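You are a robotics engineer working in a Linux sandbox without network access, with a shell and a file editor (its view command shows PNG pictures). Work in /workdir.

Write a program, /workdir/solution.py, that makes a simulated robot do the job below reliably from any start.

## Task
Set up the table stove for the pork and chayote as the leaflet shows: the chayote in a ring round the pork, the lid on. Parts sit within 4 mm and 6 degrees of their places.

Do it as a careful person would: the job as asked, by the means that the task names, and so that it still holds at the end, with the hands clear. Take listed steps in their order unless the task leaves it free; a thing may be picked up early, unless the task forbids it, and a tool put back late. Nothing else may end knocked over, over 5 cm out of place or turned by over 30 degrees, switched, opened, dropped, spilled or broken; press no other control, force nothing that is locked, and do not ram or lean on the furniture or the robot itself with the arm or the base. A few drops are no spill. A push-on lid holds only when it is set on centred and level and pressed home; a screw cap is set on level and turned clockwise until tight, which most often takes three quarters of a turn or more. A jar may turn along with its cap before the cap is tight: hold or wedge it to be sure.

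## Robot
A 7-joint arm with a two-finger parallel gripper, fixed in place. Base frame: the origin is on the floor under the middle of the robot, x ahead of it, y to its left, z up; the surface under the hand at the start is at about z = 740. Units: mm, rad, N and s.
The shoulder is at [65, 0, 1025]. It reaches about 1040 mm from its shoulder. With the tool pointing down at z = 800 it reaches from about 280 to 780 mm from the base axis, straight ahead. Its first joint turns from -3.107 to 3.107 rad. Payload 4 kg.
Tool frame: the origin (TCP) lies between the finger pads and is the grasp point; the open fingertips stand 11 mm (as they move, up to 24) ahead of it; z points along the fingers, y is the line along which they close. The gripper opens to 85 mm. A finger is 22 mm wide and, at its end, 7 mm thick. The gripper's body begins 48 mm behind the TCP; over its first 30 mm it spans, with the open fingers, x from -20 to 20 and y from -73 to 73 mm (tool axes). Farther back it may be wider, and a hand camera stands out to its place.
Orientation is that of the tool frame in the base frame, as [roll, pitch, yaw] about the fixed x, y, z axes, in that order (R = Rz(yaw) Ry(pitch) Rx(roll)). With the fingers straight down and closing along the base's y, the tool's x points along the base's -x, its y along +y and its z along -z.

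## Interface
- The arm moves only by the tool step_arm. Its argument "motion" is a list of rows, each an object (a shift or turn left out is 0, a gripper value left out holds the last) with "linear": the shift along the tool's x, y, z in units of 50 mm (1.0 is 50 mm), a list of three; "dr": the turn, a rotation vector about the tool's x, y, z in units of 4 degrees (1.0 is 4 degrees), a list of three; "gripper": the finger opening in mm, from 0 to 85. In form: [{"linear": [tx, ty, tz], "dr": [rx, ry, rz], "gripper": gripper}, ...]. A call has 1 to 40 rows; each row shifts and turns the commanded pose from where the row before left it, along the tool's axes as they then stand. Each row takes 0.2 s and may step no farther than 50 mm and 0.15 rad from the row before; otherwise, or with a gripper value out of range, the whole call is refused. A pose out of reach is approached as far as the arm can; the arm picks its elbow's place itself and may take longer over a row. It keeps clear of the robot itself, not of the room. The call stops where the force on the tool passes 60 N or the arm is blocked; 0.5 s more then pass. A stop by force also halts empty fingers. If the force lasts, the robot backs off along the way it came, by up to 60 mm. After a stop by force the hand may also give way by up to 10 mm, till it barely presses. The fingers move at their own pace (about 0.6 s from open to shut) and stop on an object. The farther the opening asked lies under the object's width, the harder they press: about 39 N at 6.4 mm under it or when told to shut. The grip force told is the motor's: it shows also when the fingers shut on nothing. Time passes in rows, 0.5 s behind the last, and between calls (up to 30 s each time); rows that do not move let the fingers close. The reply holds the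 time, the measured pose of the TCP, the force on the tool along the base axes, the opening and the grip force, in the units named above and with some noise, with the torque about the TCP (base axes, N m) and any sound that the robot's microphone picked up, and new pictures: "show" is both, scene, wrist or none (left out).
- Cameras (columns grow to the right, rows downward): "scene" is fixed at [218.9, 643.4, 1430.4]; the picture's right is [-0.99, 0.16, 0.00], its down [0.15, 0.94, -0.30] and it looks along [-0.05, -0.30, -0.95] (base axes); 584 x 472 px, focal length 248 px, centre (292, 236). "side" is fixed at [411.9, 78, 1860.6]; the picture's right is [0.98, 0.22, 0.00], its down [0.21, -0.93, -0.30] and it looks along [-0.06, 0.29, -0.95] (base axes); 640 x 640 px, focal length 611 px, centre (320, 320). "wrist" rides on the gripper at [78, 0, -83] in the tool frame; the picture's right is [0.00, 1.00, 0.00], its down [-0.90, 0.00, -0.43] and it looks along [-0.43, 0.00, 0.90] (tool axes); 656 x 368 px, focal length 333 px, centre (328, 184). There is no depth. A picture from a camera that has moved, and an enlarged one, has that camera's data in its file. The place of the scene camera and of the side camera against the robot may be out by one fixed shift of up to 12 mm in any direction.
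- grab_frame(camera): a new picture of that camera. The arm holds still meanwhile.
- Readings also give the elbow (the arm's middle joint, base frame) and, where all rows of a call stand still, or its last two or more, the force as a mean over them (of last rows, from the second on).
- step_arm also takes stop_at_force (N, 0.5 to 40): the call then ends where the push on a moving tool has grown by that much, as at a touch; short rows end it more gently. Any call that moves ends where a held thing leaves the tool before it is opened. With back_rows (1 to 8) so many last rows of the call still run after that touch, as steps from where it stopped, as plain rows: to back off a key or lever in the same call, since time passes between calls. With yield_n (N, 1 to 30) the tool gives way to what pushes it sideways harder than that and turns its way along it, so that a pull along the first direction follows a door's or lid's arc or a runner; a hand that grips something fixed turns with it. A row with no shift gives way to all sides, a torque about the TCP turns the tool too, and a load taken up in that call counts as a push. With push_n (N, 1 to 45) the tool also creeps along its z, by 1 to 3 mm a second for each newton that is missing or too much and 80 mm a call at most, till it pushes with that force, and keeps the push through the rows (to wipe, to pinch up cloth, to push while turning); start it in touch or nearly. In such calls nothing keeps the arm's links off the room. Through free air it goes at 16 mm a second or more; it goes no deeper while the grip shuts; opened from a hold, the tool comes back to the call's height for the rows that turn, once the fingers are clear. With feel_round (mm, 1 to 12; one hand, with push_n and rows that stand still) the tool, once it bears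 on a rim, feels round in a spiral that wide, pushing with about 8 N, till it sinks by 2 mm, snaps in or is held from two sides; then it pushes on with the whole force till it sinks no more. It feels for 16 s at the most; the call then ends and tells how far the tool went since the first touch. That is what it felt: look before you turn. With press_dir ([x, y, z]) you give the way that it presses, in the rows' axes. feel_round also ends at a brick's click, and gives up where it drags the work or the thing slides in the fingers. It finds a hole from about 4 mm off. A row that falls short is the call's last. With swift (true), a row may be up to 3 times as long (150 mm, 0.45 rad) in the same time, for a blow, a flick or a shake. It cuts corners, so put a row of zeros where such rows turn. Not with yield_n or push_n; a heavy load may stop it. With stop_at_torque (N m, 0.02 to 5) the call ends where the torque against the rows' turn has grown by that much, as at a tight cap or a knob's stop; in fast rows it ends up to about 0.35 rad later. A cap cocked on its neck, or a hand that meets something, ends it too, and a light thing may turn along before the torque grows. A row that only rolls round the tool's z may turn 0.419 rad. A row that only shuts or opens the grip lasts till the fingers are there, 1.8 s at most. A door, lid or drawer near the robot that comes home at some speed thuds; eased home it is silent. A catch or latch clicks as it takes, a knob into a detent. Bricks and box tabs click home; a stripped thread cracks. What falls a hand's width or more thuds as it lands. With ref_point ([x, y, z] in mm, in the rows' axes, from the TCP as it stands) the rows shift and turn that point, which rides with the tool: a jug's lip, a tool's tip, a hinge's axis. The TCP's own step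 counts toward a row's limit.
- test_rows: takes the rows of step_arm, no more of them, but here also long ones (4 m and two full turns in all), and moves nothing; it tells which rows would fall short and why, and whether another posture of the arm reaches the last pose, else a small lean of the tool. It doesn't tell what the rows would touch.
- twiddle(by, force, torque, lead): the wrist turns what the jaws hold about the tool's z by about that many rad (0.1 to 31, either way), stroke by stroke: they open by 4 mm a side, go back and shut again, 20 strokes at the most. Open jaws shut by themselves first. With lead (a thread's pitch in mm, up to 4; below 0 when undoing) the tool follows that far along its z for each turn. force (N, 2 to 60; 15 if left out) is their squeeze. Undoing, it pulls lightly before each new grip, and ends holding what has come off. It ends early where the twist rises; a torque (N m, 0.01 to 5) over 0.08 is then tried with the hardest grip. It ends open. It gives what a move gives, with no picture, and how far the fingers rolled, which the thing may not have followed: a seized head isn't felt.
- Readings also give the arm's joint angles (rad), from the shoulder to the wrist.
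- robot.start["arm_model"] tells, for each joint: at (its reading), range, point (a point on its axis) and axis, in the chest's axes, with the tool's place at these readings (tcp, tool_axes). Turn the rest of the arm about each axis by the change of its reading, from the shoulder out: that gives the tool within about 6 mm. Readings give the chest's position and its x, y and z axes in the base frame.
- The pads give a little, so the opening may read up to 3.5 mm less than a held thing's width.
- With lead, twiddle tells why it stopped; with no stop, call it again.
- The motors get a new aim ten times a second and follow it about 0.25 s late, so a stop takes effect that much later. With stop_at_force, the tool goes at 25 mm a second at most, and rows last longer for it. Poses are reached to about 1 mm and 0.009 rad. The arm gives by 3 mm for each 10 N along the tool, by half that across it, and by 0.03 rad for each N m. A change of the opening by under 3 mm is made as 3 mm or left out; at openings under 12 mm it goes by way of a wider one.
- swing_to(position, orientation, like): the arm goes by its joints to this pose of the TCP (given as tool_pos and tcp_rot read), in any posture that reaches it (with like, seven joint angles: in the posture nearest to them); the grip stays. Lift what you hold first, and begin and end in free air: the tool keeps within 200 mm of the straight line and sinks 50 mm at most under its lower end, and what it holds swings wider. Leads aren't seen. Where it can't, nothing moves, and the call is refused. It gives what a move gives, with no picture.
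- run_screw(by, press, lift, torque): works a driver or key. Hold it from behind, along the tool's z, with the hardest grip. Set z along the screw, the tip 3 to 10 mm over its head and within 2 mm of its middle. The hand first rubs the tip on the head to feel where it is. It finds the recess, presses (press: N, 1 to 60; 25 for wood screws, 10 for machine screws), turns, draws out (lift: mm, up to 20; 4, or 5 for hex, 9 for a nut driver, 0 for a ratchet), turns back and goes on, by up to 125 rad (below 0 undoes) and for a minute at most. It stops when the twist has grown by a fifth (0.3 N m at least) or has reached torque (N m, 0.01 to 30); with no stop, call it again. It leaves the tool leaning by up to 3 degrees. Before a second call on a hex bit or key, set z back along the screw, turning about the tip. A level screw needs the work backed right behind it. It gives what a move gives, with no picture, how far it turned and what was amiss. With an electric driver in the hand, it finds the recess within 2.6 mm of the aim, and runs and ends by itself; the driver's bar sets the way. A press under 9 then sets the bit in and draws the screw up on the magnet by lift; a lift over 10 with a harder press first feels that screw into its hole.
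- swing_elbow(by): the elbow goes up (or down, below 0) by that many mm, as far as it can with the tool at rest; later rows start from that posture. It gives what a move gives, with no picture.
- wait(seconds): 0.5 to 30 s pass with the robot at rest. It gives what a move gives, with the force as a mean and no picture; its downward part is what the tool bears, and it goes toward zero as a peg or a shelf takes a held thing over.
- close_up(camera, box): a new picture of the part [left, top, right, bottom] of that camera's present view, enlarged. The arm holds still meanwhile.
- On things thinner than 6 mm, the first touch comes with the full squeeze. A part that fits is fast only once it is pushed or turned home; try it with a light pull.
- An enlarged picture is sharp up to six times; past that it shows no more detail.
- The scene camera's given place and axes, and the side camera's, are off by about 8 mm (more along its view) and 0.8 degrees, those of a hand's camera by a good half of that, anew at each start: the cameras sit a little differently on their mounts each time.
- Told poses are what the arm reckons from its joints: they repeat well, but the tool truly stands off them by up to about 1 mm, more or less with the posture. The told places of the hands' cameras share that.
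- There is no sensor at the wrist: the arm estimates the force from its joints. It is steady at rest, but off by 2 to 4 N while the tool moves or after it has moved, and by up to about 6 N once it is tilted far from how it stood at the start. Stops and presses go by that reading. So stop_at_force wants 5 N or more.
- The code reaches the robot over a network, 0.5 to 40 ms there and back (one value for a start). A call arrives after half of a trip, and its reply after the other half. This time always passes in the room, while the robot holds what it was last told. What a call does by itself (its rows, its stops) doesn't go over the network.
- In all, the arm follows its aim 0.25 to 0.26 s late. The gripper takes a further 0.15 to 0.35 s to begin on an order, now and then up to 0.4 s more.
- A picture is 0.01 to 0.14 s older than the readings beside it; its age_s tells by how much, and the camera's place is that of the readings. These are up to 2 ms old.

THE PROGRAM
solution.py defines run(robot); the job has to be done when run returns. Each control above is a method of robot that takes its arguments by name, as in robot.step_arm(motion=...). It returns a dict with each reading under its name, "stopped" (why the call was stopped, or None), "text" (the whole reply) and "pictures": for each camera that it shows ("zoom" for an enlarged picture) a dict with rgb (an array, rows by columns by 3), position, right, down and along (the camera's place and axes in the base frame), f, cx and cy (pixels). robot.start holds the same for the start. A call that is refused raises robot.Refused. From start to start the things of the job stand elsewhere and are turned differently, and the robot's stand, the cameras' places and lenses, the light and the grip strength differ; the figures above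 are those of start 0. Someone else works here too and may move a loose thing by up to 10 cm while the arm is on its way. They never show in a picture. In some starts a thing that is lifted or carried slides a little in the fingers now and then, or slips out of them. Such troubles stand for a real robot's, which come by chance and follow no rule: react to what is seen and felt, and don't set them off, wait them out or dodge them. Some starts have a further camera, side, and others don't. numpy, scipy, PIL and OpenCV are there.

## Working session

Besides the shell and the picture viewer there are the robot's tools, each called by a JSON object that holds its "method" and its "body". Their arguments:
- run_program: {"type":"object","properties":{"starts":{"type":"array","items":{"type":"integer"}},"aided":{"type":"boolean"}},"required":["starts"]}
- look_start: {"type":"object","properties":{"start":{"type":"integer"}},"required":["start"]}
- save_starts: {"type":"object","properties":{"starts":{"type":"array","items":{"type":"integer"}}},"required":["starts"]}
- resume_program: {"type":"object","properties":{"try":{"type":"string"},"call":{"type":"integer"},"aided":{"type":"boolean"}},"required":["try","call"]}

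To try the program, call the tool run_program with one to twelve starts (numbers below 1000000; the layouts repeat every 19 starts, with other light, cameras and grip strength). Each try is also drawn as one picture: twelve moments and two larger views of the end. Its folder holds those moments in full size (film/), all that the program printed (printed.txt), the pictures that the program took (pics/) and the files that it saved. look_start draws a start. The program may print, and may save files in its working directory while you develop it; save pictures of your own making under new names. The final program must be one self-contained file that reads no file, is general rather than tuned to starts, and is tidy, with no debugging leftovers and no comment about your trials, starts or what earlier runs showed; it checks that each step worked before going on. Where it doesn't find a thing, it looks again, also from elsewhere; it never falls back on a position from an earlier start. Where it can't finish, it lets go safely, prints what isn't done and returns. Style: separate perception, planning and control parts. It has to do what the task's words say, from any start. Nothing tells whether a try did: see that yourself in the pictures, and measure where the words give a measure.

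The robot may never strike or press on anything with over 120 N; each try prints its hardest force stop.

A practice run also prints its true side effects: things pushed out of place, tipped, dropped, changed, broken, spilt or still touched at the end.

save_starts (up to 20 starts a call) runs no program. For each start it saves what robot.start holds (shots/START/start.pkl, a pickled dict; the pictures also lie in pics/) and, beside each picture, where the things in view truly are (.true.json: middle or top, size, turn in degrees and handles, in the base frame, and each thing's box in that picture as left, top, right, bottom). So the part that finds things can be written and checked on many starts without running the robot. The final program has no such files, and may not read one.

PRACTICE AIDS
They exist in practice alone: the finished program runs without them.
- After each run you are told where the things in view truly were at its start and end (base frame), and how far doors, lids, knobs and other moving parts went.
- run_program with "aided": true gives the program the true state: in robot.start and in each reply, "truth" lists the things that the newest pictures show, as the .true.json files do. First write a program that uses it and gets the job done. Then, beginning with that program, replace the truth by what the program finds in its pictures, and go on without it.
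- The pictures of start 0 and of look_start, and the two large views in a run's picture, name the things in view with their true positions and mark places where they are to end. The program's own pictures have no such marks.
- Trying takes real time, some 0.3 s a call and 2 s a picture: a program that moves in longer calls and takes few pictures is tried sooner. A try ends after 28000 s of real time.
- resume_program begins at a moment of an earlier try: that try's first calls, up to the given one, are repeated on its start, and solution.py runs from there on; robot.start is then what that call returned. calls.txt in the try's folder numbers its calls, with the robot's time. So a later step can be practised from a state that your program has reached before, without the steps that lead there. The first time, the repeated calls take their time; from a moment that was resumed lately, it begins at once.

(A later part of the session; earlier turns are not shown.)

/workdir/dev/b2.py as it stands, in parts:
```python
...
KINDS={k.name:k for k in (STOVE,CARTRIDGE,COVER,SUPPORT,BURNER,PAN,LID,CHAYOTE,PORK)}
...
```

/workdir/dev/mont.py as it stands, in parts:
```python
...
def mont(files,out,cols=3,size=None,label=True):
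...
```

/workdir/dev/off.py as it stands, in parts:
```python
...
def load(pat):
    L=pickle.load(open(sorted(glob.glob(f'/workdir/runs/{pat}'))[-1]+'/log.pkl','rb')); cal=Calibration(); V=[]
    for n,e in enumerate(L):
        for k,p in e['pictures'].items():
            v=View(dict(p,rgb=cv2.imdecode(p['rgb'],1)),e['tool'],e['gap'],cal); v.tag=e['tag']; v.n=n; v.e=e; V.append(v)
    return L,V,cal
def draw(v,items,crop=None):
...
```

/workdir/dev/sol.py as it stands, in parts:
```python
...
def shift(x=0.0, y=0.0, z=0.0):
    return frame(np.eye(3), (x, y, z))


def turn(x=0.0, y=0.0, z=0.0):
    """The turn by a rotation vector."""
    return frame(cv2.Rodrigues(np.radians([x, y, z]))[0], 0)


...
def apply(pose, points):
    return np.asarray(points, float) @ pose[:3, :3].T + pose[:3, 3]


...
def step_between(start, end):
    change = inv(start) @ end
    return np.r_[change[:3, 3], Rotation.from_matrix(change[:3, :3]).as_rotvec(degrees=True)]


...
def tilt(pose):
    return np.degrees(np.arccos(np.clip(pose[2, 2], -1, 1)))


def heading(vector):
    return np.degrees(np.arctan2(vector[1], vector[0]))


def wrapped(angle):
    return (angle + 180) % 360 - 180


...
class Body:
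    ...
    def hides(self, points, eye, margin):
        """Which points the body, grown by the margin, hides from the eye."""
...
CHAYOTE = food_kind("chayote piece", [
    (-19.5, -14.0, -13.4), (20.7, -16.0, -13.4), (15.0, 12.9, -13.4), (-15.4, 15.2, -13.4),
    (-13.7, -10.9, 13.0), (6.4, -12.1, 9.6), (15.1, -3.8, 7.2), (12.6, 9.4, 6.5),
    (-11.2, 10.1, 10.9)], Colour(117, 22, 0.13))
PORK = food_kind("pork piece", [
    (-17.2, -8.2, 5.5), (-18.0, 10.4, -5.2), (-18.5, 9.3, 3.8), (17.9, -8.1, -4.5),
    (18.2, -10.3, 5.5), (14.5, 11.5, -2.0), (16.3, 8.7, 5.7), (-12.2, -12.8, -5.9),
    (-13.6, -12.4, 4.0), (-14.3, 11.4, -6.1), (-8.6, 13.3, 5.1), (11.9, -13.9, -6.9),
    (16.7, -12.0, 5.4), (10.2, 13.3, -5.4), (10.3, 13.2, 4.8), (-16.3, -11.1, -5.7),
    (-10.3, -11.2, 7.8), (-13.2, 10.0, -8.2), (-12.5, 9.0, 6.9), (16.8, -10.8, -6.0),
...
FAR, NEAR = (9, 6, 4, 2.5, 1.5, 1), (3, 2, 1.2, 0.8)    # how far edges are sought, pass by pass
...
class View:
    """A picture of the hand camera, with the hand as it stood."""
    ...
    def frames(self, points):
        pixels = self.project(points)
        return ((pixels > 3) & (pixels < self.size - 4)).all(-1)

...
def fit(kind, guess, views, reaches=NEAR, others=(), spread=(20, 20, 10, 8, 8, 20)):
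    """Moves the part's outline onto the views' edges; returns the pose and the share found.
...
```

```bash
cd /workdir/runs; cat > ../dev/seg.sh <<'EOF'
#!/bin/bash
# seg.sh RUN from to
awk -F'[# ]' -v a=$2 -v b=$3 '$2>=a && $2<=b' /workdir/runs/$1/dev.txt | sed -E 's/ +/ /g; s/\[ /[/g; s/ \]/]/g; s/ piece//' | cut -c1-150
EOF
chmod +x ../dev/seg.sh; ../dev/seg.sh 015_start14 560 700; ../dev/seg.sh 015_start1 195 273 | grep -v inspect; ls 015_start1/film | head -20
```

```text
#565 inspect chayote [81, 86, 86] [315. 431.3 763.5] y44.3 t0.0 ERR [0. 2.3 -0.5] yaw -0.7 tilt 0/0
#565 TRANSFER chayote cost 8.2/2.1 w 25.6 open 37 lean 7/12 reach 467/691 [-4.1 -0.6 23.] 55.0
#569 glance chayote 0.78 [-0.8 -0.1 -0.3 1.2 -0.8 -0.7]
#571 glance chayote 0.75 [-1.6 -0.3 -1. -0.5 -0.8 0.3]
#572 close 21.3 -> 24.5 16.2
#575 glance chayote 0.75 [-0.9 -0.2 0. -0.6 -0.2 2.4]
#575 put change [-0.4 0.7 1.1 -0.3 0.7 2.1] hold ERR [0.8 2.1 0.] yaw 0.1 tilt 9/8
#576 glance pan 0.92 [1.6 -0.1 -0.1 -1.2 -0.5 -0.4]
#578 set_down [0.4 0.3 0.4] 24.5 16.2 [0.5, 0.2, 0.8]
#587 find_food chayote 0.68 [344.2 678.2 871.4] y-133.7 t0.0 ERR [1.2 1.2 0.4] yaw -0.7 tilt 0/0
#587 => misfit 1.4 4.0 [-1. 1. 0.4] ERR [-0.1 1.7 0.4] yaw -0.3 tilt 3/0 [93, 67, 81, 81, 83] 
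#593 inspect chayote [75, 77] [245.7 500.2 763.1] y36.1 t0.0 ERR [-0.3 1.2 -0.9] yaw -0.9 tilt 0/0
#593 TRANSFER chayote cost 8.3/6.0 w 33.8 open 45 lean 0/4 reach 538/685 [0. 0. 22.5] 55.0
#597 glance chayote 0.87 [-0.4 -0.2 -0. -0.6 0.3 0.9]
#599 glance chayote 0.81 [-0.5 -0.4 -0.2 -0.7 0.1 0.9]
#600 close 29.5 -> 32.4 18.5
#603 glance chayote 0.76 [0.7 0.1 -0.4 0.7 1.6 1.7]
#603 put change [-2.3 -1.3 -0.7 -1.7 1.3 1.] hold ERR [0.3 -0.1 -1.4] yaw -1.5 tilt 6/4
#604 glance pan 0.53 [0.8 3.5 0.9 -4.7 -0.3 0.1]
#610 !! put back
#616 !! stove [426.7 595.9 740.2] y-44.8 t0.2
#622 find_food chayote 0.71 [246.6 501.7 763.4] y37.9 t0.0 ERR [-0.4 1.7 -0.6] yaw -1.1 tilt 0/0
#622 inspect chayote [73, 71] [246.6 501.7 763.4] y37.9 t0.0 ERR [-0.4 1.7 -0.6] yaw -1.1 tilt 0/0
#622 TRANSFER chayote cost 8.3/6.0 w 33.8 open 45 lean 0/4 reach 540/685 [0. 0. 22.5] 55.0
#626 glance chayote 0.86 [-0.1 -0. -0.1 -0.6 0.3 0.9]
#628 glance chayote 0.82 [-0.3 -0.1 -0.1 -0.4 0.1 0.7]
#629 close 29.5 -> 32.4 14.5
#632 glance chayote 0.76 [0.3 0.4 -0.4 0.8 0. 1.9]
#632 put change [0.4 -1. -1.5 -0.1 -1.3 0.8] hold ERR [0. -0.1 -1.2] yaw 0.0 tilt 5/4
#633 glance pan 0.49 [-0.8 3. 1.4 -3.9 -1. 1.]
#639 !! put back
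#645 !! stove [428.1 594.2 740.2] y-44.7 t0.2
#651 inspect chayote [87, 89] [246.1 503.3 763.] y38.6 t0.0 ERR [0.1 1.3 -1.] yaw -1.4 tilt 0/0
#651 TRANSFER chayote cost 8.3/6.0 w 33.8 open 45 lean 0/4 reach 541/684 [0. 0. 22.5] 55.0
#655 glance chayote 0.86 [-0.3 0.1 0.3 -0.5 0.1 0.9]
#657 glance chayote 0.78 [-0.5 -0.2 0. -0.1 0.5 0.2]
#658 close 29.5 -> 33.1 14.8
#661 glance chayote 0.74 [-0.1 0.2 -0.1 0.7 -0.3 1.2]
#661 put change [0.7 -0.7 0.7 0.6 -0.5 1.1] hold ERR [0.2 -0.2 -1.8] yaw -0.2 tilt 3/4
#662 glance pan 0.47 [-1.2 0.8 -0. -3.9 -0.5 0.2]
#664 set_down [0.4 -0.8 0.] 33.1 14.4 [-1.2, -1.9, -0.6]
#673 find_food chayote 0.69 [344.1 678.5 871.2] y-133.5 t0.0 ERR [1.1 1.5 0.2] yaw -0.5 tilt 0/0
#673 => misfit 0.6 2.5 [0.3 -0.5 0.2] ERR [1. 1.6 0.1] yaw -0.3 tilt 0/0 [91, 69, 76, 72, 74, 77] 
#673 NOPLAN chayote [457.4 631.7 871.4] y86.4 t4.3 35 1.2s
#673 NOPLAN chayote [437.6 680.9 871.3] y138.1 t0.0 35 0.2s
#679 inspect chayote [79, 81] [437.8 583.9 871.4] y42.5 t0.0 ERR [-0.2 1.9 0.4] yaw -0.5 tilt 0/0
#679 TRANSFER chayote cost 17.7/1.9 w 25.8 open 37 lean 9/19 reach 689/712 [-4. 1.7 23.] 55.0
#683 glance chayote 0.88 [0.3 -1.4 0. 1.3 -0.3 -0.4]
#685 glance chayote 0.83 [0.3 -1.2 -0.3 0.9 -0.5 -0.4]
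#686 close 21.5 -> 24.5 12.4
#689 glance chayote 0.83 [-0.3 -1.3 -0.9 -0.8 0.1 2.4]
#689 put change [0.9 1.3 -0.9 1.1 0.2 2.9] hold ERR [-0.4 0.4 0.2] yaw 2.9 tilt 11/10
#690 glance pan 0.87 [-2.9 -2.3 -0.7 0.9 0.4 -0.1]
#692 !! set_down FAILED [1.5 -0.1 23.3] 24.5 12.6 [-0.7, -3.4, 2.6]
#698 !! put back
#198 TRANSFER pan cost 3.1/1.1 w 3.5 open 26 lean 9/9 reach 648/523 [49. -96.1 58.3] 55.0
#202 glance pan 0.86 [0.5 -1.2 0.2 -0.5 -0.7 -0.1]
#204 glance pan 0.88 [-0.4 -1. 0.7 -0.1 -0.1 0.]
#205 close 0.0 -> 2.8 39.8
#208 glance pan 0.86 [-0.4 0.4 2. 1.3 0.9 -0.3]
#208 put change [0.5 -0.7 -1.5 0.6 -0.2 -0.1] hold ERR [0.4 -1.2 -2.4] yaw -0.5 tilt 1/3
#210 set_down [-0.2 0.3 -1.7] 2.8 39.5 [-0.4, -1.0, -3.7]
#219 => misfit 2.6 0.2 [-1.5 2.1 0.4] ERR [0.5 -1.6 1.1] yaw -0.3 tilt 0/0 [74] 
#225 TRANSFER pan cost 3.0/1.1 w 3.5 open 26 lean 9/9 reach 523/523 [49. -96.1 58.3] 55.0
#229 glance pan 0.78 [-0.7 -0.7 -0. -0.1 0.3 0.1]
#231 glance pan 0.84 [-0.3 -0.9 0. -0. -0. 0.1]
#232 close 0.0 -> 2.8 39.1
#235 glance pan 0.87 [-1.5 3.3 1.4 1.4 0.4 -0.2]
#235 put change [0.2 -0.8 0.3 0.7 0.2 -0.3] hold ERR [0.1 -1.8 -1.5] yaw -0.4 tilt 1/3
#237 set_down [0.2 0.6 -0.7] 2.8 38.9 [-1.0, -1.4, -2.5]
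#246 => misfit 3.0 0.3 [-2.5 1.5 0.4] ERR [0.8 -1.6 1.1] yaw -0.2 tilt 0/0 [75] 
#252 TRANSFER pan cost 3.0/1.1 w 3.5 open 26 lean 9/9 reach 523/523 [49. -96.1 58.3] 55.0
#256 glance pan 0.78 [-0.9 -0.6 0.1 -0.1 0.5 0.1]
#258 glance pan 0.83 [-0.6 -0.8 0. 0. 0.1 0.1]
#259 close 0.0 -> 2.8 40.0
#262 glance pan 0.87 [-1.4 0.7 1.4 1.4 0.8 0.3]
#262 put change [1.2 -0.8 -1.1 0.7 0.2 -0.1] hold ERR [0.6 -1.6 -1.4] yaw -0.5 tilt 1/3
#264 set_down [0.5 0.1 -0.9] 2.8 39.2 [0.1, -0.3, -1.7]
#273 => misfit 2.9 0.4 [-2.5 1.4 0.3] ERR [0.6 -0.6 0.9] yaw -0.0 tilt 0/0 [76] 
00_0s.png
01_42s.png
02_97s.png
03_159s.png
04_231s.png
05_322s.png
06_449s.png
07_622s.png
08_824s.png
09_1022s.png
10_1194s.png
11_1358s.png
```

```bash
cd /workdir/runs; python -c "
import cv2,numpy as np
a=cv2.imread('015_start1/film.png')[610:990,640:];b=cv2.imread('015_start14/film.png')[610:990,640:]
cv2.imwrite('/tmp/a.png',np.hstack([a,b]))"
```

```text
(no output)
```

View /tmp/a.png

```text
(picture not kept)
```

```bash
cd /workdir/dev
cat > fa.py <<'EOF'
"""food transfer analysis from aided logs"""
from b2 import *
def near(truth,name,p):
    c=[t for t in truth if t['name']==name]; return min(c,key=lambda t:norm(p-t['centre'])) if c else None
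def transfers(pat):
    L,V,cal=load(pat); out=[]
    for i,e in enumerate(L):
        if e['tag']=='transfer' and L[i-1]['tag']!='transfer':
            j=i
            while j<len(L) and L[j]['tag']=='transfer': j+=1
            pics=[v for v in V if i<=v.n<j]
            if len(pics)<3 or j>=len(L) or L[j]['tag']!='inspect_food': continue
            s0,s2=pics[1].e['scene'],pics[2].e['scene']
            k=[n for n in range(len(s0)) if not np.allclose(s0[n][1],s2[n][1])][0]
            kind=KINDS[s0[k][0]]
            if not kind.soft: continue
            post=[v for v in V if v.n>=j][:3]
            out.append(dict(n=i,kind=kind,src=s0[k][1],pics=pics,post=post,put=L[j-3]['tool'],rel=L[j-1]['scene'][k][1],cal=pics[1].e['cal'],calo=cal,held=s2[k][1],gap=pics[2].e['gap'],scene=s2,k=k))
    return out
if __name__=='__main__':
  for pat in sys.argv[1:]:
    for T in transfers(pat):
        name={CHAYOTE:'raw chayote piece',PORK:'pork collar piece'}[T['kind']]
        g=inv(T['src'])@T['pics'][1].tool; y=g[:3,1]*np.sign(g[1,1]); z=g[:3,2]
        t0=near(T['pics'][1].e['truth'],name,T['src'][:3,3]); t1=near(T['pics'][2].e['truth'],name,T['held'][:3,3]); t2=near(T['post'][0].e['truth'],name,T['rel'][:3,3])
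        if t1 is None or t2 is None or norm(t2['centre']-T['rel'][:3,3])>15: continue
        e0=wrapped(t0['yaw']-heading(T['src'][:,0])); up=inv(T['rel'])[:3,2]
        print('%4d %s close yaw %5.1f roll %5.1f pitch %5.1f cam%+d z %.0f gap %.1f| true-meas %4.1f turn@close %4.1f dtilt %4.1f| lean x%5.1f y%5.1f | final-believed yaw %4.1f pos %s'%(T['n'],name[:3],heading(y)-90,np.degrees(y[2]),np.degrees(np.arcsin(z[0])),np.sign(g[0,0]),g[2,3],T['gap'],e0,wrapped(t1['yaw']-heading(T['held'][:,0]))-e0,t1['tilt']-tilt(T['held']),np.degrees(up[1]),-np.degrees(up[0]),wrapped(t2['yaw']-heading(T['rel'][:,0])),apply(inv(T['rel']),t2['centre']-(t0['centre']-T['src'][:3,3]))[:2]))
EOF
python fa.py 015_start1 015_start14
```

```text
 280 raw close yaw  -4.0 roll  -4.8 pitch  -0.0 cam+1 z 22 gap 23.6| true-meas  0.7 turn@close -0.2 dtilt  2.8| lean x -6.1 y -0.0 | final-believed yaw -2.9 pos [ 0.6 -0.4]
 310 raw close yaw  -4.0 roll  -5.0 pitch  -0.2 cam+1 z 23 gap 24.0| true-meas  0.6 turn@close -0.1 dtilt -0.7| lean x -6.0 y  0.3 | final-believed yaw -4.0 pos [-0.7  0.9]
 341 raw close yaw  -4.1 roll  -4.8 pitch  -0.2 cam-1 z 23 gap 24.0| true-meas  0.2 turn@close -0.1 dtilt -0.9| lean x -3.2 y  0.1 | final-believed yaw  1.8 pos [-1.6  0.4]
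 368 raw close yaw  -3.7 roll  -5.1 pitch  -0.2 cam-1 z 23 gap 24.0| true-meas  1.5 turn@close -1.1 dtilt -0.3| lean x -2.9 y  0.1 | final-believed yaw  3.1 pos [-0.9  0.7]
 396 raw close yaw  -3.8 roll  -0.1 pitch  -0.0 cam+1 z 22 gap 24.0| true-meas  1.2 turn@close -0.7 dtilt -0.2| lean x -6.4 y  0.5 | final-believed yaw -1.8 pos [0.8 1.1]
 424 raw close yaw  -4.4 roll  -5.2 pitch  -0.3 cam-1 z 23 gap 23.6| true-meas  0.6 turn@close -0.7 dtilt  2.5| lean x -5.7 y -0.1 | final-believed yaw  1.2 pos [ 0.9 -0.7]
 454 raw close yaw  -4.2 roll  -5.0 pitch  -0.3 cam-1 z 20 gap 24.8| true-meas  0.5 turn@close -0.4 dtilt -0.2| lean x -9.2 y  0.3 | final-believed yaw  1.1 pos [ 0.2 -1.6]
 483 raw close yaw  -3.9 roll  -4.9 pitch   6.6 cam-1 z 22 gap 24.8| true-meas  0.5 turn@close  0.5 dtilt -0.9| lean x -9.2 y -0.4 | final-believed yaw -2.8 pos [-0.7 -0.2]
 513 raw close yaw  -4.1 roll  -5.1 pitch  -0.5 cam+1 z 24 gap 23.6| true-meas  0.8 turn@close -1.0 dtilt  0.1| lean x -5.7 y  0.5 | final-believed yaw -3.1 pos [-0.3  0.5]
 541 raw close yaw  -3.8 roll  -4.9 pitch  -0.2 cam-1 z 24 gap 24.0| true-meas  0.4 turn@close  0.1 dtilt -0.2| lean x -6.0 y -0.0 | final-believed yaw  1.1 pos [-0.6  1. ]
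 569 raw close yaw  -4.0 roll  -5.0 pitch   6.8 cam-1 z 24 gap 24.0| true-meas  1.2 turn@close -1.2 dtilt  0.0| lean x -6.0 y -0.0 | final-believed yaw  1.3 pos [ 1.3 -0.6]
 597 raw close yaw  -4.1 roll  -5.0 pitch  -0.4 cam-1 z 24 gap 23.6| true-meas  0.4 turn@close -0.5 dtilt -0.0| lean x -8.9 y -0.2 | final-believed yaw -1.1 pos [-0.4 -0.3]
 626 por close yaw -84.2 roll  -0.2 pitch  -0.2 cam+1 z 19 gap 33.6| true-meas -0.4 turn@close  0.2 dtilt -0.5| lean x -0.3 y  0.4 | final-believed yaw -0.0 pos [ 0.5 -0.6]
 685 por close yaw -84.8 roll   0.1 pitch   0.1 cam-1 z 18 gap 34.0| true-meas  1.0 turn@close -2.2 dtilt -0.4| lean x -0.1 y -0.0 | final-believed yaw  1.2 pos [-0.5  0.3]
 258 raw close yaw  -3.8 roll  -5.0 pitch  -0.3 cam+1 z 19 gap 25.6| true-meas  0.9 turn@close -0.9 dtilt -0.4| lean x-11.9 y -8.1 | final-believed yaw -6.8 pos [ 1.1 -3. ]
 287 raw close yaw -87.9 roll  -0.0 pitch   0.5 cam+1 z 19 gap 32.8| true-meas  0.9 turn@close  0.1 dtilt -0.2| lean x -0.4 y -0.3 | final-believed yaw  1.4 pos [ 0.8 -1.1]
 315 raw close yaw  -3.8 roll  -5.1 pitch  -0.3 cam+1 z 19 gap 25.6| true-meas  1.3 turn@close -1.1 dtilt -1.1| lean x -8.8 y  4.2 | final-believed yaw -0.1 pos [-1.5 -1.1]
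 344 raw close yaw  -4.2 roll  -4.7 pitch   6.6 cam+1 z 20 gap 25.9| true-meas  0.9 turn@close -0.3 dtilt -0.3| lean x -9.4 y -0.3 | final-believed yaw -4.3 pos [ 0.4 -0.8]
 372 raw close yaw  -3.9 roll  -4.9 pitch   6.6 cam+1 z 22 gap 24.8| true-meas  0.4 turn@close  0.4 dtilt -0.2| lean x -6.1 y -0.2 | final-believed yaw -1.3 pos [-0.4 -0.1]
 400 raw close yaw -88.0 roll  -0.1 pitch   0.4 cam+1 z 22 gap 31.7| true-meas -0.2 turn@close  0.0 dtilt  4.9| lean x  0.0 y -0.1 | final-believed yaw  2.5 pos [-0.3 -0.5]
 428 raw close yaw  -4.0 roll  -5.1 pitch  -0.5 cam-1 z 20 gap 25.6| true-meas  1.2 turn@close -1.3 dtilt -0.8| lean x-11.8 y  4.2 | final-believed yaw  1.3 pos [-0.9  0.1]
 456 raw close yaw  -4.0 roll  -5.3 pitch   6.5 cam+1 z 24 gap 24.8| true-meas  1.1 turn@close -1.3 dtilt -0.8| lean x -6.0 y -4.3 | final-believed yaw -5.4 pos [1.1 0.4]
 484 raw close yaw  -3.7 roll  -5.1 pitch   6.4 cam+1 z 23 gap 24.5| true-meas  0.6 turn@close  0.1 dtilt  0.0| lean x -6.3 y -4.1 | final-believed yaw -4.8 pos [-0.2 -0.8]
 511 raw close yaw  -4.1 roll  -5.4 pitch   6.8 cam+1 z 23 gap 24.5| true-meas  1.3 turn@close -0.8 dtilt -0.6| lean x -5.9 y -0.3 | final-believed yaw -2.3 pos [ 0.  -0.2]
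 538 raw close yaw  -4.0 roll  -5.5 pitch  -7.4 cam-1 z 23 gap 23.9| true-meas  1.6 turn@close -3.1 dtilt -0.2| lean x -6.0 y -0.2 | final-believed yaw  1.5 pos [-0.5 -0.4]
 566 raw close yaw  -4.0 roll  -0.3 pitch   7.1 cam+1 z 23 gap 24.5| true-meas  0.7 turn@close  1.2 dtilt -0.7| lean x -9.0 y -0.1 | final-believed yaw -2.1 pos [-1.  -0.2]
 652 raw close yaw -88.1 roll   0.1 pitch   0.1 cam-1 z 22 gap 33.1| true-meas  1.4 turn@close -0.1 dtilt -0.1| lean x -0.1 y  3.8 | final-believed yaw  2.8 pos [-1.  -1.8]
1192 raw close yaw  -4.2 roll  -4.8 pitch  14.4 cam+1 z 19 gap 25.9| true-meas  0.6 turn@close -0.3 dtilt -0.2| lean x -9.1 y -0.0 | final-believed yaw  1.1 pos [-5.3  1.1]
```

```bash
cd /workdir/dev; cat > fb.py <<'EOF'
from fa import *
import sol
TT=transfers('015_start1')+transfers('015_start14')
for margin in (0.5,1.5,2.5):
    def sees(self, points, things=()):
        seen = self.frames(points)
        for body, pose,m in [(self.fingers, self.tool,margin)] + [(t.kind.body, t.pose,.5) for t in things]:
            if seen.any():
                back = inv(pose); seen[seen] = ~body.hides(apply(back, points[seen]), apply(back, self.eye), m)
        return seen
    View.sees=sees; R=[]; ims=[]
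    for T in TT:
        T['calo'].seat,T['calo'].gains=T['cal']; k=T['kind']; v1,v2=T['pics'][1:3]
        a,sa=fit(k,T['src'],[v1],(5,3)+NEAR,[],(3,3,2,3,3,6)); b,sb=fit(k,T['held'],[v2],(5,3)+NEAR,[],(3,3,2,3,3,6))
        pads=v2.tool@shift(z=16)
        R.append(np.r_[step_between(pads,b@inv(a)@T['src']@inv(T['held'])@pads),step_between(pads,b@inv(T['held'])@pads),sb*10])
        ims.append(draw(v2,[(k,T['held'])],320))
    R=np.array(R); print(margin,'mean',R.mean(0),'\n    sd',R.std(0),'\n    max',abs(R).max(0))
mont([ims[i] for i in (0,2,5,12)],'/tmp/a.png',4)
EOF
python fb.py
```

```text
0.5 mean [ 0.4  0.  -0.2 -0.3 -0.4 -0.2 -0.2  0.3  0.4 -0.4  0.1 -0.4  8. ] 
    sd [0.6 0.8 0.6 1.6 0.7 2.3 0.6 0.5 0.6 0.8 0.6 2.1 0.4] 
    max [1.5 2.4 1.3 3.7 1.9 4.5 1.1 1.1 1.5 2.5 1.1 3.5 8.7]
1.5 mean [ 0.4 -0.  -0.3 -0.3 -0.4 -0.  -0.2  0.2  0.3 -0.3  0.1 -0.2  7.9] 
    sd [0.6 0.9 0.5 1.5 0.7 2.1 0.6 0.5 0.6 0.6 0.5 1.9 0.4] 
    max [1.6 2.4 1.3 3.2 2.  4.  1.1 1.3 1.3 1.6 1.2 3.5 8.7]
2.5 mean [ 0.5 -0.1 -0.4 -0.2 -0.4  0.2 -0.1  0.2  0.2 -0.3  0.  -0.   7.9] 
    sd [0.6 0.9 0.5 1.3 0.6 1.8 0.6 0.6 0.5 0.6 0.4 1.6 0.3] 
    max [1.5 2.4 1.2 3.2 1.6 3.7 1.2 1.4 1.2 2.  1.2 3.3 8.5]
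```

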